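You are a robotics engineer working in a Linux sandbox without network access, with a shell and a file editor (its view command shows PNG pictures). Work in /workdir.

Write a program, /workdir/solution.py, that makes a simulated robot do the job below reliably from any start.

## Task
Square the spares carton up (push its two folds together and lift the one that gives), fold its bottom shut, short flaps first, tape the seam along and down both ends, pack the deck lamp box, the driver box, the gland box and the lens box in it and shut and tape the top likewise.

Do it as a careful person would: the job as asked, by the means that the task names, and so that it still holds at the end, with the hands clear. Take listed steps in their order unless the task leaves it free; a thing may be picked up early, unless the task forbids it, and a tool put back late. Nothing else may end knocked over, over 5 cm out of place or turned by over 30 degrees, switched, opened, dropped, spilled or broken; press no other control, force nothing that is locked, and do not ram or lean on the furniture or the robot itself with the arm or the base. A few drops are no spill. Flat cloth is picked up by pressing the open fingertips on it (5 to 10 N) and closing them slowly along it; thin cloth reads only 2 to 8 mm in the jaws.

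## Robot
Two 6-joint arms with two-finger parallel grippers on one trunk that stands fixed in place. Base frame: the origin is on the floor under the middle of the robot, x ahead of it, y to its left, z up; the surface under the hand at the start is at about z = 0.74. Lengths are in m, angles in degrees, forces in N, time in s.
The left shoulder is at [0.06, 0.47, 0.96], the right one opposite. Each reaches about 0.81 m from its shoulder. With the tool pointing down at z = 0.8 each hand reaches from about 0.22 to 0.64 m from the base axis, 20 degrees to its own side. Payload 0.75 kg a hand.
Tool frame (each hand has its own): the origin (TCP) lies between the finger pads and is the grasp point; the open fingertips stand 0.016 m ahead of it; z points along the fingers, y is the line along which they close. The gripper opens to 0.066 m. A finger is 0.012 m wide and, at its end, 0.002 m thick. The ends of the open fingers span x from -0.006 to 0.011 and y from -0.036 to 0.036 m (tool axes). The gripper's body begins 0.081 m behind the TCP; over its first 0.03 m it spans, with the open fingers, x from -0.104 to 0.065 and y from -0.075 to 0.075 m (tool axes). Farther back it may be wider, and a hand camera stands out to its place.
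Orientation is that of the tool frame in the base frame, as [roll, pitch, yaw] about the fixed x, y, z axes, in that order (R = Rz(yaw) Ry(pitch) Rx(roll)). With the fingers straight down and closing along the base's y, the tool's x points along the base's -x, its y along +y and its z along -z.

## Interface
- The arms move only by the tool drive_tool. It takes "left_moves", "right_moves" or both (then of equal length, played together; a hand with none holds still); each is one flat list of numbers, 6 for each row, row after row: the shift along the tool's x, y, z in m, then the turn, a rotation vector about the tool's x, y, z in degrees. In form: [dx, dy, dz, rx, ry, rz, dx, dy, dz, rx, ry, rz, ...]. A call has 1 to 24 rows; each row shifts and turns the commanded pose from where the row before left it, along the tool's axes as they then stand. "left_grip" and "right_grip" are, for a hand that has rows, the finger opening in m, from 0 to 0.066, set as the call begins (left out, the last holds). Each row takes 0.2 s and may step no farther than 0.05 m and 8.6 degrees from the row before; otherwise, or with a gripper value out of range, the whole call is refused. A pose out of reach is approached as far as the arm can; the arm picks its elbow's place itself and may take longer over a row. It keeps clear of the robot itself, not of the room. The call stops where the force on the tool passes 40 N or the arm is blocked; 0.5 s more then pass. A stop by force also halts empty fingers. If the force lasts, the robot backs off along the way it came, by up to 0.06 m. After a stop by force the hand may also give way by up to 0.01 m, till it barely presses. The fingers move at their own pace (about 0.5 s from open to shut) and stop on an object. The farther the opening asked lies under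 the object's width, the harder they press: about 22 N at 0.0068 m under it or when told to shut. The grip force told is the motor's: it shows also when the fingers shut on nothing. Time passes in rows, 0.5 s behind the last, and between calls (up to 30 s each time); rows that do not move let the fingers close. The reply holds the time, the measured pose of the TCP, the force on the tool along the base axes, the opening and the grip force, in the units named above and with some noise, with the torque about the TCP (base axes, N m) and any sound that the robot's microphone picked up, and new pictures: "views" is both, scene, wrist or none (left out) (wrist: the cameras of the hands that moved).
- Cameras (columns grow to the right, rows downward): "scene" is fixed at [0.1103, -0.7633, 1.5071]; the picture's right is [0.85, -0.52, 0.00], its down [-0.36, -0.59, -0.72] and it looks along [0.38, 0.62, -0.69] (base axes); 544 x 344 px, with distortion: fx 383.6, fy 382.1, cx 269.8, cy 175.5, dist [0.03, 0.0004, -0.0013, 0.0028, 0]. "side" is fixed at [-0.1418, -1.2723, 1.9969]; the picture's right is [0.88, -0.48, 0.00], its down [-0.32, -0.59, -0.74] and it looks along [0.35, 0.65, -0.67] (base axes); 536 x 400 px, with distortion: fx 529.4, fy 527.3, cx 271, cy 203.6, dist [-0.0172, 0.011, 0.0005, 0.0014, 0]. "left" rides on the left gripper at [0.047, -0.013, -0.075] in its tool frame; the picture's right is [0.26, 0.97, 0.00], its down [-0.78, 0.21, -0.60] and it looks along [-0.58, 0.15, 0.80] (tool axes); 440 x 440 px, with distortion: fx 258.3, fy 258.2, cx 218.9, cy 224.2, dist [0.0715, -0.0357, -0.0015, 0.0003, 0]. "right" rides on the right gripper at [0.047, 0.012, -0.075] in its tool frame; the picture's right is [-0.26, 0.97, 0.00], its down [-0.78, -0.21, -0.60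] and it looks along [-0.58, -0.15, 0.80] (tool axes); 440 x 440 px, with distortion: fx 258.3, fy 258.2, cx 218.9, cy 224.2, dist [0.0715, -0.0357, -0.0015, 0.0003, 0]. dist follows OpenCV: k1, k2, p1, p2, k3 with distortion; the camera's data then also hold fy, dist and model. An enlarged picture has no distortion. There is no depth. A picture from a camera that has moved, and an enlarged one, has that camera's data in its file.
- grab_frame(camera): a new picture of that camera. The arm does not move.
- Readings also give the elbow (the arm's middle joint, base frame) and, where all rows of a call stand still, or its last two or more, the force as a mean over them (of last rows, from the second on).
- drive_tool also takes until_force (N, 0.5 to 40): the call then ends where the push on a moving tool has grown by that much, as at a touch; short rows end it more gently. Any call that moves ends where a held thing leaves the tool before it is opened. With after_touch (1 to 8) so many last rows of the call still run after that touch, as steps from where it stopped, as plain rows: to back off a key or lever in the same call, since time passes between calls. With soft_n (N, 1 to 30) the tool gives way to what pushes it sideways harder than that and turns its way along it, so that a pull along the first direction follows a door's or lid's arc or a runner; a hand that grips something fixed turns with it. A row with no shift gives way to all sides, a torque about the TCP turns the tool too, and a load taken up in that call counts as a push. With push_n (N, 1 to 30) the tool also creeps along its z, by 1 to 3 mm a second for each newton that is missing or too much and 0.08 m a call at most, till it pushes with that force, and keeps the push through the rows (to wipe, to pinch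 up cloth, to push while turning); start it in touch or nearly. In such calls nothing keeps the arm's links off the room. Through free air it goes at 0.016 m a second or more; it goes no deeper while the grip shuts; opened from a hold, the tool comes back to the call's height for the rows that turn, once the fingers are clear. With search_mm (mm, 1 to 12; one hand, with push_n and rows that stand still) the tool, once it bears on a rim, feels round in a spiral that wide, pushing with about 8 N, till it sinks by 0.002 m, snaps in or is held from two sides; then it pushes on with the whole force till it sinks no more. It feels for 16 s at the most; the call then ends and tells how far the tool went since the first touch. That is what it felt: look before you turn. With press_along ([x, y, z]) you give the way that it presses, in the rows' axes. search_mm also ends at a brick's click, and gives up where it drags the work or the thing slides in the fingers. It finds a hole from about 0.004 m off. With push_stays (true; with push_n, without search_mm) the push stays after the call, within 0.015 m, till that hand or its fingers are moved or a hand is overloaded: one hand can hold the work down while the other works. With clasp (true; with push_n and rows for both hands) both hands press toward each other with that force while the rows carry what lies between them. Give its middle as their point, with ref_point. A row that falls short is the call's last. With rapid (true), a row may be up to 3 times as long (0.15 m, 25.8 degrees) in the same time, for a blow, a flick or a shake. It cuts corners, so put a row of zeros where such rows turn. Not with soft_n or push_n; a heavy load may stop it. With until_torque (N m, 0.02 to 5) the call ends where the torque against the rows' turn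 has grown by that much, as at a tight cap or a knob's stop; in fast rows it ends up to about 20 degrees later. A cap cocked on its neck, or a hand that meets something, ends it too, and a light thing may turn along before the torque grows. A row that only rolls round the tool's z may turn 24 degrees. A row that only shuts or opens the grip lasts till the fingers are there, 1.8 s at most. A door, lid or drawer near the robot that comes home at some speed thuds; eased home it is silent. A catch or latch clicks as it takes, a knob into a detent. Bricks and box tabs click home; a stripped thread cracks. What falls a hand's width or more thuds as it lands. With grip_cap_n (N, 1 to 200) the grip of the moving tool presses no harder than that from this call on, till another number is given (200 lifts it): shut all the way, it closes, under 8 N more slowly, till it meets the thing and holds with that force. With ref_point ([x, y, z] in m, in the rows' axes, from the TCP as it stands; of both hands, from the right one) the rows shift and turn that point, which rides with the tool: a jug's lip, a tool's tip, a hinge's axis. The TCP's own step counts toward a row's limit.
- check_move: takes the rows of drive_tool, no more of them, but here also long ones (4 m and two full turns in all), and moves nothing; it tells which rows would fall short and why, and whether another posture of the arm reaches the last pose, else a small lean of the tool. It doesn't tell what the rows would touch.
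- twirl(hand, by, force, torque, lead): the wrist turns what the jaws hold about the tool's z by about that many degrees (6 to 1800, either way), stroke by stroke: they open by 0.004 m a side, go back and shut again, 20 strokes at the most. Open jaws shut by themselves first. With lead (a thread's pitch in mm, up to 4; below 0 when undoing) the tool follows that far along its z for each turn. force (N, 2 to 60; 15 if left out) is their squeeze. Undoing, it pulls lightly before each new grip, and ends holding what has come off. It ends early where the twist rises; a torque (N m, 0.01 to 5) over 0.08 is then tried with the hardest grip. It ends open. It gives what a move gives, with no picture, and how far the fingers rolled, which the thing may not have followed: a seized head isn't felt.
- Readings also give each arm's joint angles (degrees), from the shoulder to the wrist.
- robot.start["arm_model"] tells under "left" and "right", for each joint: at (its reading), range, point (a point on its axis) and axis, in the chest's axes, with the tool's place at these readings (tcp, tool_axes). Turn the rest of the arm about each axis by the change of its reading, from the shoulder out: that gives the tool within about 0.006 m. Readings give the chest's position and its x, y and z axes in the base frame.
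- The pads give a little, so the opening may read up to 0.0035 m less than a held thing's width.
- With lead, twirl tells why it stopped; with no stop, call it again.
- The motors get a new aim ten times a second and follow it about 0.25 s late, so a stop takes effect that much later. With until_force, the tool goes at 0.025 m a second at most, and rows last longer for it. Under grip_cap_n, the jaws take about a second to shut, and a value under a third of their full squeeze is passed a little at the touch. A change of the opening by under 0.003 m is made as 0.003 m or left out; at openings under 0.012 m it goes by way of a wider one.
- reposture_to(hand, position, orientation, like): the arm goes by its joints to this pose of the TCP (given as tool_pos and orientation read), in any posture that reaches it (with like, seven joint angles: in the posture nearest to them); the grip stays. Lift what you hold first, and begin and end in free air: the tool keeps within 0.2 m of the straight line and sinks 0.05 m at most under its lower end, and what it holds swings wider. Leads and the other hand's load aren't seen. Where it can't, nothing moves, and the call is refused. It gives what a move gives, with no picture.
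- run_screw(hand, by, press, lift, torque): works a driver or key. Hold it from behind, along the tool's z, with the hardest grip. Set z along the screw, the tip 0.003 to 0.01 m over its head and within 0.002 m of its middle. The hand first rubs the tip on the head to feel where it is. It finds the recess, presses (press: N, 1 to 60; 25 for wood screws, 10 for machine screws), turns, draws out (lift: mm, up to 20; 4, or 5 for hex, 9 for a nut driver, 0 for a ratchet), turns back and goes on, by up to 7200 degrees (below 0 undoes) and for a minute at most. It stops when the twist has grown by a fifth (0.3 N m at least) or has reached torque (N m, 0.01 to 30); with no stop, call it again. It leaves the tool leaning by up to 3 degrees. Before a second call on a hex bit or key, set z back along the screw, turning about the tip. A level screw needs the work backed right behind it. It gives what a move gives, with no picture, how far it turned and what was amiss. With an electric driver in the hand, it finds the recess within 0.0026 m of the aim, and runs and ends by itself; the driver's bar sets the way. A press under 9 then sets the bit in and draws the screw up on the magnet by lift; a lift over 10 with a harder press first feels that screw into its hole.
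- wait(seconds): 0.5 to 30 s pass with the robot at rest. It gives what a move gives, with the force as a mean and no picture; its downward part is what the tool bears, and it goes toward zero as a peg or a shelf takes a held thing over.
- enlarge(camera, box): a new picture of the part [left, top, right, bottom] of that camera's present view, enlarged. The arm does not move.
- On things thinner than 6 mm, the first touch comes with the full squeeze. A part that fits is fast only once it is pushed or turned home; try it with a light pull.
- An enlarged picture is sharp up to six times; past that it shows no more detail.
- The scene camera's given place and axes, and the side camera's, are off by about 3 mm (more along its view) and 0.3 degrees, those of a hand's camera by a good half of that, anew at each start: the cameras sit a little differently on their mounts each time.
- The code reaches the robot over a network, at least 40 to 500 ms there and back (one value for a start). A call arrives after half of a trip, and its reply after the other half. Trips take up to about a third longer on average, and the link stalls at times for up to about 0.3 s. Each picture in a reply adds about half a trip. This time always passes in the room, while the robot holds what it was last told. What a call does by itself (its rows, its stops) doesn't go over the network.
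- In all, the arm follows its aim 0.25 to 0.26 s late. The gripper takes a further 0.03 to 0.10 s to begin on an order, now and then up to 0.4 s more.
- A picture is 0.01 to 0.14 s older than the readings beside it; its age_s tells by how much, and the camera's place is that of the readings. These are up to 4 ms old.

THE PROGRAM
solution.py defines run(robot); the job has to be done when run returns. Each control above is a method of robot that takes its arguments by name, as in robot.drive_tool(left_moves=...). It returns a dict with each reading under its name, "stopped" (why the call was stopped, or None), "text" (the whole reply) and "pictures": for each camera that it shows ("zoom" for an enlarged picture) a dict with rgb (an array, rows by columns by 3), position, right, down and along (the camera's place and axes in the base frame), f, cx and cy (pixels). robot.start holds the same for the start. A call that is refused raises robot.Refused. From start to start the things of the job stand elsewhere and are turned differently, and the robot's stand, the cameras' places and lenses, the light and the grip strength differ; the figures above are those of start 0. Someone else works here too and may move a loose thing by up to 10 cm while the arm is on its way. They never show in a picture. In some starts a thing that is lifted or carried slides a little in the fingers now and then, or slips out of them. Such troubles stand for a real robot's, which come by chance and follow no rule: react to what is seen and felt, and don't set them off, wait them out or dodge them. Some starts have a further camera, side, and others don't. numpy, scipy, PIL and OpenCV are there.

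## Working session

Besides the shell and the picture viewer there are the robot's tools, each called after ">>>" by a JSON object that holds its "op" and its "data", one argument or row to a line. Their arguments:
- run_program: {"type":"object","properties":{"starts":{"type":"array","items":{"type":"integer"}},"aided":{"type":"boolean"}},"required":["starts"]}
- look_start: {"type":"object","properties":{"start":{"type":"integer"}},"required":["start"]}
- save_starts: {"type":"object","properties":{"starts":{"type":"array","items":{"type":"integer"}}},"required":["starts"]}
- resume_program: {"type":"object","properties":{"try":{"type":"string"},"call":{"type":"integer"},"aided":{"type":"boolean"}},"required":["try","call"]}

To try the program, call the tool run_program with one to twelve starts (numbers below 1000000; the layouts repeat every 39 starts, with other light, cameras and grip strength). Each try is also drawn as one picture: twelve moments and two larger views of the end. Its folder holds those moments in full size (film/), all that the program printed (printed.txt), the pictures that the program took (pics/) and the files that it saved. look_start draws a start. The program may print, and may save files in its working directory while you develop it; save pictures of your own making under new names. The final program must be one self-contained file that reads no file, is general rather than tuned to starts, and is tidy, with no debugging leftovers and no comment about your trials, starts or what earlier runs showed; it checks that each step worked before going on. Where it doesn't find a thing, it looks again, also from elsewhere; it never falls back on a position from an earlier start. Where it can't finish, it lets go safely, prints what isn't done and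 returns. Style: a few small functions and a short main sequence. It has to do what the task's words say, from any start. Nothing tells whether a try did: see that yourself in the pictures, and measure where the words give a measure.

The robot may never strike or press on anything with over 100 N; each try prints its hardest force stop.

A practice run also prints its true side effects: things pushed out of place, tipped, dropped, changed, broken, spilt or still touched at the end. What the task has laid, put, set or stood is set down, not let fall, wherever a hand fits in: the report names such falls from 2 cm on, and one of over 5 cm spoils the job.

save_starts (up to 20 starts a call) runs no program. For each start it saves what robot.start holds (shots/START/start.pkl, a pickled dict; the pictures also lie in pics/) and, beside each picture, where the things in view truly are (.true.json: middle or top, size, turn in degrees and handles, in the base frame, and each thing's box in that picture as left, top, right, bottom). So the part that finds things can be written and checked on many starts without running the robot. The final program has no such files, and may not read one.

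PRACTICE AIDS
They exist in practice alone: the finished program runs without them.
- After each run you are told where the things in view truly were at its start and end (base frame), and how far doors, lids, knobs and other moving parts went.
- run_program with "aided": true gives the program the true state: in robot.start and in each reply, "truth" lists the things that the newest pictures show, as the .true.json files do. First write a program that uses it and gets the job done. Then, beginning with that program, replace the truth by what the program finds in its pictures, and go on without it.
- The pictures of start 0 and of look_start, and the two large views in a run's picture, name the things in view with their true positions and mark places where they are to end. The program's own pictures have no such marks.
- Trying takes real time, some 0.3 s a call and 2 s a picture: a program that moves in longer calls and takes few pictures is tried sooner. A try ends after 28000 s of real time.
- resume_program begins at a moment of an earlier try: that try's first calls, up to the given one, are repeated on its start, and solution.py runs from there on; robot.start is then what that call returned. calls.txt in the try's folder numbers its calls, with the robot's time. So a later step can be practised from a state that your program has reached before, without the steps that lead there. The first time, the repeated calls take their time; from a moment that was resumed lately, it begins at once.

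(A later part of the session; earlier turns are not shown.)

```bash
cd /workdir/dev; cat find.py job.py
```

```text
# ------------------------------------------------------------------- finding

RED, ORANGE, BLUE, GREEN = (1.15, 1.0, 0.18), (1.5, -0.45, 0.45), (-1.05, 0, 0.25), (-0.5, -1.05, 0.2)
TAPE, ROLL = (1.5, -0.45, 0.35), (1.5, -0.2, 0.45)
COLOURS = {"lens box": RED, "deck lamp box": BLUE, "gland box": ORANGE, "driver box": GREEN}


def patches(view, image, height, size, low, high):
    """Middles of the strongest patches of about that size on a level."""
    seen, places = plan([view], [image], height, 0.005, low, high)
    seen = ndimage.gaussian_filter(np.nan_to_num(seen), size / 0.015, mode="constant")
    peaks = (seen == ndimage.maximum_filter(seen, 15)) & (seen > 0.015)
    return places[peaks][np.argsort(-seen[peaks])[:3], :2]


def surroundings(last, low, high):
    """Where to search: around the place where a thing was last seen, if there is one."""
    return (low, high) if last is None else (last[:2] - 0.15, last[:2] + 0.15)


def face_points(face, count):
    one, other = np.meshgrid(*[np.linspace(0.03, 0.97, count)] * 2)
    return face[0] + one.reshape(-1, 1) * (face[1] - face[0]) + other.reshape(-1, 1) * (face[3] - face[0])


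def best_fit(views, images, model, guesses, spread, spans=SPANS, enough=0.88):
    """Values and quality of the best of the fits from several guesses."""
    best = (None, -1)
    for guess in guesses:
        best = max(best, fit([copy.copy(view) for view in views], images, model, guess, spread, spans), key=lambda f: f[1])
        if best[1] > enough:
            break
    return best


def glimpses(name, view, last=None):
    """Places on the table at which the box's colour shows."""
    return patches(view, view.colour(*COLOURS[name]), BOXES[name][2], 0.06, *surroundings(last, (0.15, -0.35), (0.76, 0.42)))


def spot_box(name, view, last=None):
    """Place and turn of a box on the table, if the view shows it."""
    size, colours = BOXES[name], {other: view.colour(*colour) for other, colour in COLOURS.items()}
    others = ndimage.binary_opening(np.argmax([np.full_like(view.tint, 0.5), colours[name], *colours.values()], 0) > 1)

    def model(place):
        return block(vec(*place[:2], TABLE + size[2] / 2), spin(Z * place[2]), size)

    for near in glimpses(name, view, last):
        things, scale = view.thing(near), view.lens[0, 0] / norm(view.eye - vec(*near, TABLE)) / 1000
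        image = np.where(ndimage.binary_dilation(others, iterations=2), 0, things)
        seen, places = plan([view], [image], size[2] * 0.7, 0.003, near - 0.07, near + 0.07)
        seen[np.linalg.norm(places[..., :2] - near, axis=2) > 0.066] = 0
        rough = find_patch(seen, places, size[:2] + 0.008, range(0, 180, 15))
        guesses = [rough + (0, 0, turn) for turn in (0, 90, 45)] + [vec(*near, rough[2])]
        place, quality = best_fit([view], [image], model, guesses if last is None else [*guesses, last],
                                  vec(0.02, 0.02, 30), [int(mm * scale) + 3 for mm in (16, 10, 6, 3, 2)])
        top = face_points(model(place)[-1], 16)
        if quality > 0.6 and np.isfinite(view.sample(things, 1.1 * top - 0.1 * top.mean(0))).mean() > (0.93 if last is None else 0.7):
            shares = {other: np.nanmean(view.sample(colour, top)) for other, colour in colours.items()}
            if max(shares, key=shares.get) == name and np.mean(view.sample(view.tint, top) < 0.22) > 0.25:
                return place
    return None


def spot_gun(view, last=None):
    """Place and turn of the tape gun on the table, if the view shows it."""
    def model(place):
        return gun_model(vec(*place[:2], GUN_HEIGHT), spin(Z * place[2]))

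    colours = np.maximum(view.colour(*RED), view.colour(*ORANGE))
    for near in patches(view, colours, 0.04, 0.1, *surroundings(last, (0.18, -0.9), (0.72, -0.3))):
        image, scale = view.thing(near, 0.3), view.lens[0, 0] / norm(view.eye - vec(*near, TABLE)) / 1000

        def handle(yaw):
            points = vec(*near, TABLE + 0.04) + np.linspace((-0.18, -0.027, 0), (-0.075, -0.027, 0), 12) @ spin(Z * yaw).T
            return np.nansum(view.sample(colours + 0.3 * image, points))

        yaw = max(range(-180, 180, 4), key=handle)
        guess = vec(*near, yaw) - spin(Z * yaw) @ vec(0.034, 0.0095, 0)
        guesses = [guess + (0, 0, turn) for turn in (0, 8, -8)]
        place, quality = best_fit([view], [image], model, guesses if last is None else [last, *guesses],
                                  vec(0.02, 0.02, 15), [int(mm * scale) + 3 for mm in (25, 14, 8, 4, 2)], 0.7)
        if quality > (0.68 if last is None else 0.5):
            return place
    return None


def open_fingers(rig, *hands):
    if any(rig.width(hand) < OPEN - 0.005 for hand in hands):
        rig.grip(**{hand: OPEN for hand in hands})


def look_at(rig, target, distance, **directions):
    """Views of the target by the named hands, each along its azimuth and elevation."""
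    rig.travel(**{hand: [nearest_viewing_pose(hand, target, *direction, distance)] for hand, direction in directions.items()})
    open_fingers(rig, *directions)
    return [rig.look(hand) for hand in directions]


def views_from_both_sides(rig, target):
    for az, el, distance in ((58, 50, 0.43), (42, 60, 0.46), (70, 45, 0.46)):
        try:
            views = look_at(rig, target, distance, left=(-az, el), right=(az, el))
        except Failed:
            rig.go_home(*HANDS)
        else:
            yield views


def find_table_edge(rig):
    """How far ahead the table begins."""
    for y, az in ((0.15, -50), (0.25, -20), (0.1, -75)):
        view, = look_at(rig, vec(0.36, y, TABLE), 0.48, left=(az, 62))
        seen, places = plan([view], [view.tint], 0, 0.004, (0.11, 0.12), (0.4, 0.38))
        rise = np.convolve(np.median(np.nan_to_num(seen), 0), np.repeat((0.2, -0.2), 5), "valid")
        if rise.max() > 0.12:
            return places[0, rise.argmax() + 5, 0] - 0.002
    raise Failed("the table's edge wasn't found")


def find_boxes(rig, names, carton=None):
    """Places of the named boxes. Where a colour shows but no whole box, that spot is looked at from other sides."""
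    sights = [(0.38, 0.15, -50), (0.42, 0.25, -80), (0.48, 0.05, -60), (0.44, 0.25, -15), (0.3, 0.05, -70),
              (0.42, -0.08, -75), (0.54, 0.2, -35)]
    boxes, sights, hints = {}, sights[1:] + sights[:1] if carton else sights, {}
    while sights and len(boxes) < len(names):
        x, y, az = next((spots for name, spots in hints.items() if spots and name not in boxes), sights).pop(0)
        view, = look_at(rig, vec(x, y, TABLE), 0.48, left=(az, 62))
        if carton:
            view.hide(view.covered(carton.model()))
        for name in set(names) - set(boxes):
            if (place := spot_box(name, view)) is not None:
                boxes[name] = place
            elif name not in hints and len(spots := glimpses(name, view)):
                hints[name] = [(*spots[0], az) for az in (-85, -120, -45)]
    return boxes


def gun_views(rig):
    """Views of the table to the right of the carton."""
    for x, y, az in ((0.42, -0.6, -10), (0.44, -0.36, 25), (0.4, -0.7, -35), (0.3, -0.5, 0), (0.58, -0.5, 0)):
        yield look_at(rig, vec(x, y, TABLE), 0.44, right=(az, 64))[0]


def find_gun(rig):
    """Place and turn of the tape gun, if it lies on its side plate."""
    return next((place for place in map(spot_gun, gun_views(rig)) if place is not None), None)


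def carved(views, colour, places):
    """Which places have the colour in all the views that show them, and in two at least."""
    values = np.array([view.sample(view.unless_robot(view.colour(*colour)), places) for view in views])
    return ~(values < 0.5).any(0) & ((values >= 0.5).sum(0) > 1)


def spot_handle(views, near):
    """The middle and the axes of the gun's handle, the first toward the roll, however the gun lies."""
    def axes(values):
        return spin(Z * values[3]) @ spin(-Y * values[4]) @ spin(X * values[5])

    places = vec(*near, TABLE) + np.moveaxis(np.mgrid[-0.22:0.22:0.005, -0.22:0.22:0.005, -0.02:0.3:0.005], 0, -1)
    labels, roll = ndimage.label(carved(views, RED, places))[0], places[carved(views, ROLL, places)]
    for label in np.flatnonzero(np.bincount(labels.ravel()) > 200)[1:]:
        points = places[labels == label]
        spreads, ways = zip(*[np.linalg.eigh(np.cov((points * kept).T)) for kept in ((1, 1, 1), (1, 1, 0))])
        if spreads[0][2] < 0.025 ** 2:
            continue
        values, quality = best_fit(
            views, [view.unless_robot(view.colour(*RED)) for view in views],
            lambda values: block(values[:3], axes(values), (0.129, 0.022, 0.034)),
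            [vec(*points.mean(0), azimuth(way[:, 2]), np.degrees(np.arcsin(way[2, 2])), turn) for way in ways for turn in (0, 90)],
            vec(0.01, 0.01, 0.01, 10, 15, 15), (14, 8, 5, 4))
        ahead, behind = (np.sum(np.linalg.norm(roll - values[:3] - far * axes(values)[:, 0], axis=1) < 0.08) for far in (0.12, -0.12))
        if quality > 0.7 and max(ahead, behind) > 30:
            return values[:3], axes(values) @ spin(Z * 180 * (behind > ahead))
    return None


def find_handle(rig):
    for view in gun_views(rig):
        for near in patches(view, view.colour(*RED), 0.04, 0.06, (0.15, -0.95), (0.8, 0)):
            target = vec(*near, TABLE + 0.04)
            out = azimuth(target - SHOULDER["right"])
            with suppress(Failed):
                views = [look_at(rig, target, 0.46, right=(out + turn, el))[0] for turn, el in ((-50, 55), (0, 82), (50, 55))]
                if handle := spot_handle(views, near):
                    return handle
    raise Failed("the tape gun wasn't found")


def see_held_gun(rig, carton):
    """The right tool's pose on the gun that it holds, as the left camera shows it."""
    def grasp(values):
        return GUN_GRASP[0] + values[:3], aim(0, 95 + values[3], 180)

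    def model(values):
        (point, axes), (at, turn) = rig.at("right"), grasp(values)
        return gun_model(point - axes @ turn.T @ at, axes @ turn.T)

    for turn, el in ((0, 35), (-12, 45), (8, 28)):
        view, = look_at(rig, rig.at("right")[0] - 0.04 * Z, 0.45, left=(carton.az + 180 + turn, el))
        image = view.unless_robot(np.maximum(view.colour(*RED), view.colour(*TAPE)))
        values, quality = best_fit([view], [image], model, [vec(-0.003, 0, 0, el) for el in (3, -8, 13, -20, -33)],
                                   vec(0.005, 0.001, 0.005, 15), (11, 8, 5, 4), 0.55)
        if quality > 0.33 and abs(values[0]) < 0.018:
            return grasp(values)
    raise Failed("the tape gun wasn't seen in the hand")


def off_seam(view, carton, roller):
    """How far aside of the seam the view shows the tape on the roller, whose place is roughly known."""
    def band(image, points, half, margin, reach):
        steps = np.arange(-reach - half - margin, reach + half + margin + 1) / 1000
        profile = np.nanmean(view.sample(image, points[:, None] + steps[:, None] * carton.across), 0)
        scores = np.convolve(profile, np.pad(np.full(2 * half + 1, 1 / (2 * half + 1)), margin, constant_values=-0.5 / margin), "valid")
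        return (scores.argmax() - reach) / 1000, scores.max()

    seam, dark = band(-np.log(view.rgb[..., 0]), np.linspace(*[carton.at(along, 0, carton.rim + 0.002) for along in (-0.06, 0)], 12), 1, 4, 14)
    brown = np.clip(view.tint / 0.3 - 0.8, 0, 1) * (np.abs(view.hue + 0.2) < 0.6)
    tape, clear = band(brown, roller + np.outer(np.linspace(0, 0.04, 20), Z), 24, 8, 36)
    view.scores = seam, dark, tape, clear
    if not clear > 0.25:
        raise Failed("the tape gun's roller wasn't seen")
    return (roller - carton.at(0, 0, 0)) @ carton.across + tape - seam * (dark > 0.25)


def see_flat(rig, flat):
    for views in views_from_both_sides(rig, flat.at(-0.075, 0, 0.05)):
        place, quality = best_fit(views, [view.card() for view in views], flat_model,
                                  [flat.place - (0, 0, 90), spot_flat(views)], vec(0.03, 0.03, 10))
        if quality > 0.75:
            return Carton(LYING, *place + (0, 0, 90), -90)
    raise Failed("the flat carton wasn't found")


def see_carton(rig, *expected):
    """The carton as it is, given what it may be like."""
    for views in views_from_both_sides(rig, expected[0].at(0, 0, 0.1)):
        images, fits = [view.card() for view in views], []
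        rough = find_patch(*plan(views, images, 0.08, 0.01), (0.25, 0.19), np.arange(-40, 41, 10) + expected[0].az)
        for guess in expected:
            values, quality = best_fit(
                views, images, lambda values: Carton(guess.stance, *values).model(),
                [vec(*place, guess.shear, *guess.flaps) for place in (guess.place, rough)],
                vec(0.03, 0.03, 10, 12 if guess.stance == LYING else 0.01, 6, 6, 12, 12), enough=0.8)
            fits.append((quality, Carton(guess.stance, *values)))
            if quality > 0.82:
                break
        quality, carton = max(fits, key=lambda f: f[0])
        if quality > 0.65:
            return carton
    raise Failed("the carton wasn't found")


def boxes_inside(rig, carton):
    """The boxes whose colours show inside the open carton."""
    floor = face_points(panel(carton.at(-0.09, -0.06, 0.035), 0.18 * carton.along, 0.12 * carton.across), 40)
    found = set()
    for az, el in ((-60, 88), (-20, 82), (-80, 80)):
        view, = look_at(rig, carton.at(0, 0, 0.03), 0.44, left=(az, el))
        shares = {name: np.nanmean(view.sample(view.colour(*colour), floor)) for name, colour in COLOURS.items()}
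        rig.shares = shares
        found |= {name for name, share in shares.items() if share > 0.012}
        if len(found) == len(BOXES):
            break
    return found


def is_taped(rig, carton):
    """Whether the long flaps are shut, and tape lies along the seam and down both ends."""
    def share(views, places):
        def looks(view, across):
            points = np.array([carton.at(along, across, carton.rim + height) for along, height in places])
            return np.array([view.sample(layer, points) for layer in (view.tint, np.log(view.rgb[..., 0]))])

        change = [looks(view, 0) - (looks(view, 0.05) + looks(view, -0.05)) / 2 for view in views]
        return np.mean(np.any([(np.abs(tint) > 0.18) | (light > 0.13) for tint, light in change], 0))

    if min(carton.flaps[2:]) < 80:
        return False
    views = look_at(rig, carton.at(0, 0, carton.rim), 0.44, left=(carton.az - 180, 45), right=(carton.az - 10, 45))
    fit(views, [view.card() for view in views], lambda place: carton.toward(place, 1).model(), carton.place, vec(0.003, 0.003, 1))
    shares = [share(views, [(along, 0.002) for along in np.linspace(-0.1, 0.1, 21)])]
    shares += [share([view], [(END[view.hand] * 0.115, -depth) for depth in np.linspace(0.008, 0.034, 8)]) for view in views]
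    carton.shares = shares
    return min(shares) > 0.8


# ----------------------------------------------------------------- the job

def draw_back(rig):
    """Loosen the empty hands, and take both back and up."""
    for hand in HANDS:
        if not rig.holds(hand):
            rig.release(hand, min(rig.width(hand) + 0.012, OPEN))
    for hand in HANDS:
        point, axes = rig.at(hand)
        with suppress(Failed):
            if point[2] < 1.05:
                back = (point - 0.03 * axes[:, 2], axes)
                rig.move(**{hand: [back, up(back, 0.15)]}, step=0.02)


def clear_hands(rig):
    """Draw the hands back, and put what they still hold where it was taken from."""
    for _ in range(3):
        draw_back(rig)
        with suppress(Failed):
            if rig.holds("left"):
                set_box_down(rig, rig.arms["left"].taken_from)
            if rig.holds("right"):
                return_gun(rig)
            return
    raise Failed("what a hand holds couldn't be put back")


def tried(rig, step, *arguments):
    """What the step gives; None, and the hands clear, if it broke off."""
    try:
        return step(rig, *arguments)
    except Failed as trouble:
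        print(f"Broke off: {trouble}.")
        clear_hands(rig)
        return None


def park_boxes(rig, places):
    """Clear the table's middle; the boxes are looked for anew after any trouble, and at the end."""
    for _ in range(10):
        boxes = find_boxes(rig, BOXES)
        waiting = [name for name in boxes if boxes[name][1] < PARKING_Y - 0.035]
        if not waiting:
            return
        for name in sorted(waiting, key=lambda name: (not surely_reached(box_grasp, name, boxes[name]), -boxes[name][1])):
            boxes[name] = tried(rig, park, name, boxes, places)
            if boxes[name] is None:
                break
    raise Failed("the boxes couldn't be put aside")


def open_up(rig, flat, place):
    carton = flat
    for _ in range(8):
        if carton.shear < -75:
            carton = flat = see_flat(rig, flat)
            if not flat.near(place, (0.014, 0.025, 7)):
                tried(rig, drag_flat, flat, place)
                flat = Carton(LYING, *place, -90)
                continue
        tried(rig, square_up, carton)
        carton = see_carton(rig, *[Carton(LYING, *carton.place, shear) for shear in (0, -40, -70, -86)])
        if abs(carton.shear) < 12:
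            return carton
    raise Failed("the carton couldn't be squared up")


def turn_over(rig, carton, *places):
    """Give the carton a quarter turn for each place."""
    first = carton.stance
    for _ in range(len(places) + 3):
        place = places[carton.stance - first]
        tried(rig, tumble, carton, place)
        carton = see_carton(rig, Carton(carton.stance + 1, *place), carton)
        if carton.stance == first + len(places):
            return carton
    raise Failed("the carton couldn't be turned over")


def bring(rig, carton, place, slack=1):
    for _ in range(5):
        if carton.near(place, slack * vec(0.012, 0.02, 3)):
            return carton
        tried(rig, slide if max(carton.flaps[:2]) < 20 else partial(tumble, turn=0), carton, place)
        carton = see_carton(rig, Carton(carton.stance, *place, 0, *carton.flaps), carton)
    raise Failed("the carton couldn't be slid into place")


def fold_shut(rig, carton, place):
    """Fold the short flaps, then the long ones, till those lean in far enough for one hand to hold them both."""
    for tries in range(7):
        carton = bring(rig, carton, place, 2 if max(carton.flaps) > 20 else 1)
        short, long = carton.flaps[:2], carton.flaps[2:]
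        if min(long) > 42 - tries:
            return carton
        if min(short) < 65 and max(long) < 20:
            tried(rig, fold_short_flaps, carton)
            carton = see_carton(rig, carton.folded(85, 0), carton.folded(40, 0))
        else:
            tried(rig, fold_long_flaps, carton)
            carton = see_carton(rig, carton.folded(85, 45), carton.folded(85, 15))
    raise Failed("the flaps couldn't be folded shut")


def hold_gun(rig, homes):
    """Take the gun up; one that has fallen badly is first fetched home and turned onto its side plate."""
    misses = 0
    for _ in range(10):
        place = find_gun(rig)
        if homes and (place is None or misses > 1):
            tried(rig, fetch_gun, homes[0])
            misses = 0
        elif place is not None:
            tried(rig, take_gun, place, homes)
            misses += 1
        if rig.holds("right"):
            return
    raise Failed("the tape gun couldn't be picked up")


def tidy_gun(rig, homes):
    """See that the gun lies where it was found."""
    for _ in range(4):
        place = find_gun(rig)
        if place is not None and steps_between(on_gun(place), homes[0], 0.022, 13) == 1:
            return
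        hold_gun(rig, homes)
        tried(rig, return_gun)
    raise Failed("the tape gun couldn't be put back")


def tape(rig, carton, place):
    homes = []
    for _ in range(5):
        hold_gun(rig, homes)
        expected = [carton.folded(88, 90), carton.folded(85, 45)][::1 if tried(rig, lay_tape, carton) else -1]
        tidy_gun(rig, homes)
        carton = see_carton(rig, *expected)
        if is_taped(rig, carton):
            return carton
        carton = fold_shut(rig, carton, place)
    raise Failed("the seam couldn't be taped")


def pack_boxes(rig, carton, places):
    rig.go_home("right")
    missing = list(BOXES)
    for _ in range(3):
        for name in missing:
            for _ in range(5):
                boxes = find_boxes(rig, [name], carton)
                if name in boxes and not surely_reached(packing_grasp, name, boxes[name]):
                    tried(rig, park, name, find_boxes(rig, missing[missing.index(name):], carton) | boxes, places)
                elif name not in boxes or tried(rig, pack, name, boxes[name], carton):
                    break
        inside = boxes_inside(rig, carton)
        missing, carton = [name for name in BOXES if name not in inside], see_carton(rig, carton)
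        if not missing:
            return carton
    raise Failed(f"the {' and the '.join(missing)} couldn't be packed")
```

```bash
cd /workdir/dev; cat survey.py main.py dbg.py aid.py lab.py
```

```text
# ------------------------------------------------------------------ survey

LONG, SHORT, TALL, FLAP = 0.22, 0.15, 0.102, 0.076
ERROR_SIZES = vec(0.9, 0.6, 0.6, 2.7, 2.7, 2.7, 0.005, 0.005, 0.003, 0.0018, 0.0018, 0.0018)


def flat_model(place):
    """The flat carton; its place is that of the middle of its lower long wall."""
    middle, f, u = vec(*place[:2], TABLE), heading(place[2]), heading(place[2] + 90)
    return np.array([panel(middle - half * f + start * u + low * Z, 2 * half * f, length * u + rise * Z)
                     for half, start, low, length, rise in (
                         (0.127, -0.108, 0.002, 0.216, 0), (0.123, -0.036, 0.0105, 0.142, -0.005),
                         (0.127, -0.258, 0.011, 0.216, 0.002), (0.123, -0.256, 0.006, 0.142, -0.005),
                         (0.05, -0.261, 0.007, 0.372, -0.003))])


def flat_middle(place):
    return vec(*place[:2], TABLE) - 0.075 * heading(place[2] + 90)


def plan(views, images, height, cell, low=(0.05, -0.9), high=(0.8, 0.45)):
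    """The images as seen from above on a level, and the places of the cells."""
    places = np.stack(np.meshgrid(*[np.arange(a, b, cell) for a, b in zip(low, high)], TABLE + height), -1)[:, :, 0]
    values = np.array([view.sample(image, places) for view, image in zip(views, images)])
    known = np.isfinite(values).sum(0)
    return np.where(known, np.nansum(values, 0) / np.maximum(known, 1), np.nan), places


def find_patch(seen, places, size, yaws):
    """Middle and turn of the rectangle that best fits what is seen from above."""
    cell = places[0, 1, 0] - places[0, 0, 0]
    half = int(0.8 * max(size) / cell)
    x, y = np.meshgrid(*[np.arange(-half, half + 1) * cell] * 2)
    best = (-np.inf,)
    for yaw in yaws:
        beyond = np.maximum(np.abs(x * cos(yaw) + y * sin(yaw)) - size[0] / 2,
                            np.abs(y * cos(yaw) - x * sin(yaw)) - size[1] / 2)
        kernel = (beyond < 0) * 2.0 - (beyond < 0.2 * min(size))
        score = cv2.filter2D(np.nan_to_num(seen - 0.5), -1, kernel / (beyond < 0).sum())
        best = max(best, (score.max(), *places.reshape(-1, 3)[score.argmax()][:2], yaw))
    return vec(*best[1:])


def spot_flat(views):
    rough = find_patch(*plan(views, [view.card() for view in views], 0.01, 0.01), (0.25, 0.37), range(-48, 60, 6))
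    return rough + 0.075 * heading(rough[2] + 90)


def viewing_pose(hand, target, az, el, roll, distance):
    """Tool pose from which the hand's camera sees the target, above the fingers, from that direction."""
    sight = vec(-0.7, -0.15 * MIRROR[hand], 0.7)
    axes = aim(az, el, roll) @ spin(unit(np.cross(sight, Z)) * np.degrees(np.arccos(unit(sight)[2])))
    return target - axes @ (unit(sight) * distance + vec(0.047, 0.012 * MIRROR[hand], -0.075)), axes


def nearest_viewing_pose(hand, target, az, el, distance):
    """The pose with the most similar view that the arm reaches with ease."""
    def reached(change):
        pose = viewing_pose(hand, target, az + change[0], el + change[1], 0, distance + change[2] / 400)
        return pose if stretch(hand, pose) < REACH - 0.015 and best_posture(hand, [pose])[0] > 5 else None

    changes = sorted(itertools.product(range(-60, 61, 10), range(-24, 13, 6), range(-16, 81, 16)), key=norm)
    for pose in filter(None, map(reached, changes)):
        return pose
    raise Failed(f"a place is out of the {hand} camera's sight")


def viewpoints(hand, target, count):
    """Poses in free air that see the target with the wrist in the most different postures."""
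    options = []
    for turn, el, roll, distance in itertools.product((-50, -25, 0, 25, 50), (42, 58, 75), range(-135, 225, 45),
                                                      (0.36, 0.44, 0.52)):
        pose = viewing_pose(hand, target, azimuth(target - SHOULDER[hand]) + turn, el, roll, distance)
        wrist = pose[0] - HAND * pose[1][:, 2]
        room, q = best_posture(hand, [pose])
        if room > 10 and abs(q[4]) > 20 and min(pose[0][2] + 0.06, wrist[2]) > 0.99 and 0.22 < pose[0][0] < 0.47 > wrist[0]:
            options.append((np.r_[q, distance * 500, el], pose))
    chosen = [min(options, key=lambda o: o[0][6] - o[0][7])]
    while len(chosen) < count:
        chosen.append(max(options, key=lambda o: min(norm((o[0] - c[0])[3:6] * (1, 1.5, 0.7)) for c in chosen)
                          - 0.6 * o[0][6] + o[0][7]))
    return [pose for _, pose in sorted(chosen, key=lambda o: o[0][5])]


def arm_errors(views, place):
    """Errors of both arms, and the flat carton's place, that make the views fitted to it agree."""
    middle, sizes = flat_middle(place), np.concatenate([ERROR_SIZES, ERROR_SIZES, (0.05, 0.05, 10)])
    seen = [view.camera() for view in views]

    def misfit(x):
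        values, parts = x * sizes, [x]
        for view, (eye, axes) in zip(views, seen):
            view.correct(values[:12] if view.hand == "left" else values[12:24])
            turn = view.axes @ axes.T
            error = np.concatenate([turn_of(turn @ spin(-Z * values[26])) / 0.6,
                                    (view.eye + turn @ (middle - eye) - flat_middle(place + values[24:])) / 0.0015])
            parts.append(error / (1 + error @ error / 12) ** 0.25)
        return np.concatenate(parts)

    x = least_squares(misfit, np.zeros(27)).x
    agreeing = np.linalg.norm(misfit(x)[27:].reshape(-1, 6), axis=1) < 5
    return (x * sizes)[:12], (x * sizes)[12:24], place + (x * sizes)[24:], agreeing


def loose_fit(view, place):
    """Fit a view of an uncalibrated hand to the flat carton."""
    view.doubt, image, tries = np.repeat((4, 0.02), 3), view.card(), []
    for guess in (place, spot_flat([view])):
        eye, axes = view.camera(np.zeros(6))
        turn = spin(Z * (place[2] - guess[2]))
        shift = flat_middle(place) + turn @ (eye - flat_middle(guess)) - eye
        view.off = np.concatenate([turn_of(turn), shift])
        tries.append((fit([view], [image], flat_model, place, np.full(3, 1e-6))[1] - 0.01 * len(tries), view.off))
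    quality, view.off = max(tries, key=lambda t: t[0])
    view.doubt = np.repeat((0.5, 0.002), 3)
    return quality


def calibrate(rig):
    """Find the flat carton and, from pictures of it, how far the arms truly are from their readings."""
    for hand in HANDS:
        rig.reposture(hand, HOME[hand])
    for az, el in ((20, 66), (45, 60), (0, 60)):
        rig.reposture("right", viewing_pose("right", vec(0.38, -0.28, TABLE), az, el, 0, 0.47))
        place, views = spot_flat([rig.look("right")]), []
        for hand in ("right", "left"):
            for pose in viewpoints(hand, flat_middle(place), 6):
                rig.reposture(hand, pose)
                views.append(rig.look(hand))
            rig.reposture(hand, HOME[hand])
        good = [view for view in views if loose_fit(view, place) > 0.85]
        *errors, place, agreeing = arm_errors(good, place)
        if all(sum(view.hand == hand for view in itertools.compress(good, agreeing)) >= 4 for hand in HANDS):
            for hand, values in zip(HANDS, errors):
                rig.arms[hand].errors = values
                rig.arms[hand].reset(rig.reading)
            return place
    raise Failed("the flat carton wasn't found")


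PARTS = ("squaring the carton up", "shutting its bottom", "taping its bottom", "packing the boxes",
         "shutting its top", "taping its top")


def job(rig):
    """The whole job; yields after each of its parts."""
    flat = Carton(LYING, *calibrate(rig) + (0, 0, 90), -90)
    places = Places(find_table_edge(rig))
    park_boxes(rig, places)
    yield (carton := open_up(rig, flat, places.squaring))
    carton = turn_over(rig, carton, places.bottom_up)
    yield (carton := fold_shut(rig, carton, places.taping))
    yield (carton := tape(rig, carton, places.taping))
    carton = turn_over(rig, carton, places.on_side, places.upright)
    yield (carton := pack_boxes(rig, bring(rig, carton, places.packing), places))
    yield (carton := fold_shut(rig, carton, places.taping))
    yield tape(rig, carton, places.taping)


def run(robot):
    rig, done = Rig(robot), 0
    try:
        for done, _ in enumerate(job(rig), 1):
            print(f"Done: {PARTS[done - 1]}.")
    except (Failed, robot.Refused) as trouble:
        print(f"Gave up: {trouble}. Not done: {', '.join(PARTS[done:])}.")
        with suppress(Failed, robot.Refused):
            clear_hands(rig)


# ---- DEV
import glob, json, pickle, copy, os, sys, traceback
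np.set_printoptions(precision=3,suppress=True,linewidth=170)
_log=open('log.txt','w')
def log(*a):
    _log.write(' '.join(str(x) for x in a)+'\n'); _log.flush()
def truth(r):
    return {t['name'].replace('spares carton ',''):t for t in r.get('truth',[])}
def state(r):
    T=truth(r); o=[]
    for k,v in sorted(T.items()):
        if 'now' in v and abs(v['now'])>2 and k!='back wall' and not (k=='left wall' and 'right wall' in T): o.append('%s %.0f'%(''.join(w[0] for w in k.split()),v['now']))
    c=T.get('spares carton')
    return '| '+' '.join(o)+(' c%s y%d t%d'%(str(c['centre']).replace(' ',''),c['yaw'],c['tilt']) if c else '')
def mm(v): return str(np.round(np.array(v)*1e3).astype(int).tolist()).replace(' ','')
class Dev(Rig):
    quiet=True; tag=''
    def __init__(s,robot):
        super().__init__(robot); s.hist=[]; s.T={}; s.mem={}; s.n=0; s.used=[]
        r=s.reading
        if r['t']>0:
            best=None
            for f in sorted(glob.glob('../*/hist.pkl'))[::-1][:60]:
                for e in pickle.load(open(f,'rb')):
                    d=abs(e['t']-r['t'])*0.01+sum(np.abs(np.array(r[h+'_tool_pos'])-e[h]).sum() for h in HANDS)
                    if best is None or d<=best[0]+1e-9 and (f==best[2] or d<best[0]-1e-9): best=(d,e,f)
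            e=best[1]; log('resumed %.4f'%best[0],best[2],'call',e['n']); s.mem=e['mem']; s.T=e['T']; s.n=e['n']
            for h in HANDS: s.arms[h].__dict__.update(e['arms'][h])
        s.note()
    def note(s):
        r=s.reading; s.T.update(truth(r))
        s.hist.append(copy.deepcopy(dict(t=r['t'],n=s.n,left=r['left_tool_pos'],right=r['right_tool_pos'],used=s.used,q={h:np.delete(r[h+'_joint angles'],2) for h in HANDS},F={h:r[h+'_ft_force']+r[h+'_ft_torque'] for h in HANDS},arms={h:s.arms[h].__dict__ for h in HANDS},mem=s.mem,T=s.T)))
    def flush(s): pickle.dump(s.hist,open('hist.pkl','wb'))
    def call(s,name,**k):
        try: r=super().call(name,**k)
        except s.robot.Refused as e: 'no way' in str(e) or log('   ! refused',str(e)[:160]); raise
        s.n+=1; s.T.update(truth(r))
        for l in r['text'].split('\n'):
            if 'reach' in l or 'sound' in l or 'hear' in l and l.replace('rip','').replace('snap','').strip(' ,')!='heard:': log('   ! #%d'%s.n,l[:150])
        if name=='wait': s.note()
        return r
    def tell(s,hands,what=''):
        r=s.reading; s.used=list(hands); s.note()
        if not s.quiet or r['stopped']: log('#%d%s'%(s.n,what),*['%s%s e%s F%s%s'%(h[0].upper(),mm(s.at(h)[0]),mm(s.at(h)[0]-s.goal(h)[0]),mm(s.force(h)/1e3),'' if s.width(h)>0.065 else ' w%.0f'%(s.width(h)*1e3)) for h in hands],(r['stopped'] or '')[:170],state(r))
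    def move(s,**k):
        for h in HANDS:
            if h in k:
                m=leeway(h,[s.goal(h)]+(k[h] if isinstance(k[h],list) else [k[h]]),s.arms[h].q)
                if m<2: log('   ! leeway',h,m)
        try: super().move(**k)
        finally: s.tell([h for h in HANDS if h in k])
    def swing(s,hand,q):
        try: super().swing(hand,q)
        finally:
            if s.hist[-1]['n']!=s.n: s.tell([hand],' jump')
        d=joints_in(s.reading,hand)+s.arms[hand].errors[:6]-q
        if np.abs(d).max()>5: log('   ! swing off',d.round())
    def look(s,camera):
        r=s.robot.grab_frame(camera=camera); s.T.update(truth(r)); s.n+=1
        v=q=None
        if camera in HANDS: q=joints_in(s.reading,camera); v=View(r['pictures'][camera],camera,q,s.arms[camera].casts); v.correct(s.arms[camera].errors)
        pickle.dump(dict(cam=camera,pic=r['pictures'][camera],q=q,errors=None if q is None else s.arms[camera].errors,T=s.T,n=s.n,mem=s.mem,tag=s.tag,hands={h:s.at(h) for h in HANDS}),open('look%03d.pkl'%s.n,'wb'))
        return v
    def sv(s,n,r,c='zoom'):
        p=r['pictures'][c]
        cv2.imwrite(n+'.png', p['rgb'][:,:,::-1])
        json.dump({k:(v.tolist() if hasattr(v,'tolist') else v) for k,v in p.items() if k!='rgb'},open(n+'.json','w'))
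    def snap(s,n,cam):
        r=s.robot.grab_frame(camera=cam); s.n+=1; s.sv(n,r,cam); s.T.update(truth(r)); return r
    def zoom(s,n,cam,P,half=0.2):
        c=s.mem.get(cam) if cam in ('scene','side') else None
        if c is None:
            c=s.robot.grab_frame(camera=cam)['pictures'][cam]; s.n+=1
            if cam in ('scene','side'): s.mem[cam]={**c,'rgb':np.zeros(c['rgb'].shape[:2]+(0,))}
        d=np.array(P,float)-c['position']; z=d@c['along']
        u,v=c['cx']+c['f']*(d@c['right'])/z, c['cy']+c['f']*(d@c['down'])/z
        H,W=c['rgb'].shape[:2]; half=min(half*c['f']/norm(d),W/2); hh=half*H/W
        u=min(max(u,half),W-half); v=min(max(v,hh),H-hh)
        r=s.robot.enlarge(camera=cam,box=[int(u-half),int(v-hh),int(u+half),int(v+hh)]); s.n+=1; s.sv(n,r); s.T.update(truth(r)); return r
def stages(robot,*fs):
    b=RIG[0]=Dev(robot)
    try:
        for f in fs:
            b.tag=f.__name__; log('==',f.__name__,'after call',b.n,'t',b.reading['t']); f(b); b.note(); b.flush()
    except Exception: log(*[l.strip()[:110] for l in traceback.format_exc().split('\n') if l[:4]!='    '][2:])
    b.flush()
def true_carton(b,stance):
    l,r=vec(*b.T['left wall']['centre']),vec(*b.T['right wall']['centre'])
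    return Carton(stance,*(l+r)[:2]/2,azimuth(l-r))
def gun_truth(b,G0):
    t=b.T['red tape gun']; c=vec(*t['centre']); hp=vec(*t['handles'][0])
    mk=lambda w: G0@spin(Y*w[1])@spin(vec(w[0],0,w[2]))
    def res(w):
        G=mk(w)
        return np.r_[(c+G@vec(-0.0935,-0.017,0)-hp)/0.0007,(np.degrees(np.arccos(np.clip(G[2,2],-1,1)))-t['tilt'])/0.4,wrap(azimuth(G[:,0])-t['yaw'])*np.hypot(*G[:2,0])/0.4,w/(1.5,60,3)]
    return c,mk(least_squares(res,np.ones(3)).x)
Q=[0]; RIG=[None]
def wrapf(name):
    def deco(g):
        f=globals()[name]
        globals()[name]=lambda *a,**k:g(f,*a,**k); globals()[name].__name__=name
    return deco
def safe(f):
    try: return f()
    except Exception as e: return ''
@wrapf('best_fit')
def _(f,*a,**k):
    r=f(*a,**k); Q[0]=r[1]; return r
@wrapf('spot_box')
def _(f,n,v,*a):
    p=f(n,v,*a); b=RIG[0]; t=b.T.get(n)
    log('  box#%d'%b.n,n[:4],'hover' if a and a[0] is not None else '',*(('NONE',t and t['centre']) if p is None else (mm(p[:2]),'%.0f'%p[2],'q%.2f'%Q[0],safe(lambda:'err %s %.0f t%d'%(mm(p[:2]-t['centre'][:2]),wrap(p[2]-t['yaw']-(90 if n=='gland box' else 0),90 if 'lamp' in n else 180),t['tilt'])))))
    return p
@wrapf('spot_gun')
def _(f,v,*a):
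    p=f(v,*a); b=RIG[0]; t=b.T.get('red tape gun')
    log('  gun#%d'%b.n,'hover' if a and a[0] is not None else '',*(('NONE q%.2f'%Q[0],t and t['centre']) if p is None else (mm(p[:2]),'%.0f'%p[2],'q%.2f'%Q[0],safe(lambda:'err %s %.0f'%(mm(p[:2]-t['centre'][:2]),wrap(p[2]-t['yaw']))))))
    if p is None and a and t and LENIENT: return vec(*t['centre'][:2],t['yaw'])
    return p
def tell_grip(g): z=g[1][:,2]; return '%s el%.0f'%(mm(g[0]),np.degrees(np.arctan2(-z[2],z[0])))
@wrapf('see_held_gun')
def _(f,b,c):
    try: g=f(b,c)
    except Failed:
        if not LENIENT: raise
        g=None
    if 'red tape gun' not in b.T: log('  held#%d'%b.n,tell_grip(g),'q%.2f'%Q[0]); return g
    p,R=b.at('right'); cc,G=gun_truth(b,R@GUN_GRASP[1].T); t=(G.T@(p-cc),G.T@R); rol=lambda g:R@g[1].T@(ROLLER-g[0])
    log('  held#%d'%b.n,g and tell_grip(g),'q%.2f'%Q[0],'true',tell_grip(t),g and mm(np.array([c.along,c.across,Z])@(rol(g)-rol(t))),'w%.1f'%(b.width('right')*1e3))
    return t if LENIENT and (g is None or norm(rol(g)-rol(t))>0.015) else g
@wrapf('see_flat')
def _(f,b,c):
    c=f(b,c); t=b.T.get('spares carton')
    log('  flat#%d'%b.n,mm(c.place[:2]),'%.1f'%c.az,'q%.2f'%Q[0],safe(lambda:'err %s %.1f'%(mm(c.place[:2]-t['centre'][:2]),wrap(c.az-t['yaw']-180)))); return c
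@wrapf('see_carton')
def _(f,b,*e):
    c=f(b,*e); t=safe(lambda:true_carton(b,c.stance))
    log('  carton#%d'%b.n,c.stance,mm(c.place[:2]),'%.1f'%c.az,np.round(c.flaps if c.stance%2 else c.shear).astype(int),'q%.2f'%Q[0],t and 'err %s %.1f'%(mm(c.place[:2]-t.place[:2]),c.az-t.az),state(dict(truth=b.T.values())).split(' c[')[0]); return c
@wrapf('is_taped')
def _(f,b,c):
    r=f(b,c); log('  taped#%d'%b.n,r,np.round(getattr(c,'shares',0),2)); return r
def true_roller(b,c):
    cc,G=gun_truth(b,b.at('right')[1]@GUN_GRASP[1].T); t=true_carton(b,c.stance)
    return np.array([t.along,t.across,Z])@(cc+G@ROLLER-t.at(0,0,t.rim+0.002)),np.degrees(np.arcsin(G[2,2]))
@wrapf('off_seam')
def _(f,v,c,p):
    b=RIG[0]; r=None; b.mem['roller']=p; pickle.dump((c.stance,c.place,p),open('roller%03d.pkl'%b.n,'wb'))
    try: r=f(v,c,p); return r
    finally: log('  off#%d'%b.n,r and round(r*1e3),'seam %.0f/%.2f tape %.0f/%.2f'%tuple(vec(*v.scores)*(1e3,1,1e3,1)),safe(lambda:'true %s %.0f'%(mm(true_roller(b,c)[0]),true_roller(b,c)[1])))
@wrapf('tried')
def _(f,b,step,*a):
    log(' >#%d t%.0f'%(b.n,b.reading['t']),getattr(step,'__name__','carry'),*[x for x in a if isinstance(x,str)]); return f(b,step,*a)
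@wrapf('clear_hands')
def _(f,b): log('  CLEAR',sys.exc_info()[1]); return f(b)
@wrapf('tape_second_end')
def _(f,b,r):
    f(b,r); log('  ends',b.heard[-40:])
_nudge=Roller.nudge
def _n2(s,along=0.0,height=0.0):
    r=_nudge(s,along,height); NUD.append('%.0f/%.0f%s%s'%(s.row[0]*1e3,s.row[1]*1e3,'r' if r else '',' w%.1f'%(s.rig.width('right')*1e3) if s.rig.width('right')>0.0223 else '')); return r
Roller.nudge=_n2; NUD=[]
@wrapf('return_gun')
def _(f,b): log('  nudges',', '.join(NUD),'| across',*ACR); NUD.clear(); ACR.clear(); return f(b)
_go=Roller.go; ACR=[]
def _g2(s,*a,**k):
    r=_go(s,*a,**k); x=safe(lambda:'%.0f'%(true_roller(s.rig,s.carton)[0][1]*1e3))
    if not ACR or ACR[-1]!=x: ACR.append(x)
    return r
Roller.go=_g2
LENIENT=False
def cur(b): return Carton(*b.mem['c'])
def keep(b,c): b.mem['c']=(c.stance,*c.place,c.shear,*c.flaps)
def s_cal(b):
    p=calibrate(b); t=b.T.get('spares carton'); keep(b,Carton(LYING,*p+(0,0,90),-90))
    log('  flat',mm(p[:2]),safe(lambda:'err %s %.1f'%(mm(p[:2]-t['centre'][:2]),p[2]-t['yaw']-90)))
def PL(b): return Places(b.mem['edge'])
def s_park(b): b.mem['edge']=find_table_edge(b); log('  edge %.3f'%b.mem['edge']); park_boxes(b,PL(b))
def stage(f,*a):
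    def s(b): keep(b,f(b,cur(b),*[getattr(PL(b),n) if n else PL(b) for n in a]))
    s.__name__=f.__name__; return s
@wrapf('boxes_inside')
def _(f,b,c):
    r=f(b,c); log('  inside#%d'%b.n,len(r),np.round(list(b.shares.values()),3)); return r
def s_packed(b):
    c=true_carton(b,UPRIGHT)
    for m in BOXES:
        d=vec(*b.T[m]['centre'])-c.at(0,0,0); log('   ',m[:4],mm((d@c.along,d@c.across,d[2])),round(wrap(b.T[m]['yaw']-c.az,90)),b.T[m]['tilt'])
ALL=[s_cal,s_park,stage(open_up,'squaring'),stage(turn_over,'bottom_up'),stage(bring,'taping'),stage(fold_shut,'taping'),stage(tape,'taping'),
     stage(turn_over,'on_side','upright'),stage(bring,'packing'),stage(pack_boxes,''),lambda b:safe(lambda:s_packed(b)),stage(bring,'taping'),stage(fold_shut,'taping'),stage(tape,'taping')]
def gun_state(b): t=b.T['red tape gun']; return '%s y%d t%d h%s'%(mm(t['centre']),t['yaw'],t['tilt'],mm(t['handles'][0]))
@wrapf('spot_handle')
def _(f,vs,near):
    r=f(vs,near); b=RIG[0]; pickle.dump(near,open('near%03d.pkl'%b.n,'wb'))
    log('  handle#%d'%b.n,mm(near),r and '%s %s zz%.2f q%.2f'%(mm(r[0]),r[1][:,0].round(2),r[1][2,2],Q[0]),r and safe(lambda:'err %s'%mm(r[0]-0.0045*r[1][:,0]-b.T['red tape gun']['handles'][0])),safe(lambda:gun_state(b))); return r
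@wrapf('fetch_gun')
def _(f,b,h):
    try: return f(b,h)
    finally: log('  fetched#%d'%b.n,safe(lambda:gun_state(b)))
import sys,pickle,json,glob
exec(open('/workdir/dev/core.py').read()); exec(open('/workdir/dev/sight.py').read()); exec(open('/workdir/dev/survey.py').read()); sys.path.insert(0,'/workdir/dev'); from lay import things
np.set_printoptions(precision=3,suppress=True,linewidth=170)
def draw(view,panels,col=(0,255,0),im=None):
    if im is None: im=np.clip(view.rgb[:,:,::-1],0,255).astype(np.uint8).copy()
    u,v=view.pixels(edge_points(panels,40)[0])
    for a,b in zip(u,v):
        if 0<=a<im.shape[1]-1 and 0<=b<im.shape[0]-1: im[int(round(b)),int(round(a))]=col
    return im
def sheet(ims,cols,sc=1,f='/workdir/pics/t.png'):
    ims=[cv2.resize(i,None,fx=sc,fy=sc,interpolation=cv2.INTER_AREA) for i in ims]
    H=max(i.shape[0] for i in ims);W=max(i.shape[1] for i in ims)
    ims=[cv2.copyMakeBorder(i,0,H-i.shape[0],0,W-i.shape[1],0) for i in ims]
    while len(ims)%cols: ims.append(ims[0]*0)
    cv2.imwrite(f,np.vstack([np.hstack(ims[i:i+cols]) for i in range(0,len(ims),cols)]))
for _f in ('things','find'): exec(open('/workdir/dev/%s.py'%_f).read())
def look(run,n):
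    d=pickle.load(open('/workdir/runs/%s/look%03d.pkl'%(run,n),'rb')); v=None
    if d['q'] is not None: v=View(d['pic'],d['cam'],d['q'],casts(run,d['cam'])); v.correct(d['errors'])
    return v,d
def mm(v): return str(np.round(np.array(v)*1e3).astype(int).tolist()).replace(' ','')
def logged(pat,runs='0[7-9]*'):
    import re
    for f in sorted(glob.glob('/workdir/runs/%s/log.txt'%runs)):
        for l in open(f):
            m=re.search(pat+r'#(\d+)',l)
            if m: yield f.split('/')[-2],int(m.group(1)),l.strip()

_C={}
def casts(run,h):
    if (run,h) not in _C:
        c=_C[run,h]=[]
        for f in sorted(glob.glob('/workdir/runs/%s/look*.pkl'%run))[:16]:
            d=pickle.load(open(f,'rb'))
            if d['cam']==h: View(d['pic'],h,d['q'],c)
    return list(_C[run,h])
```

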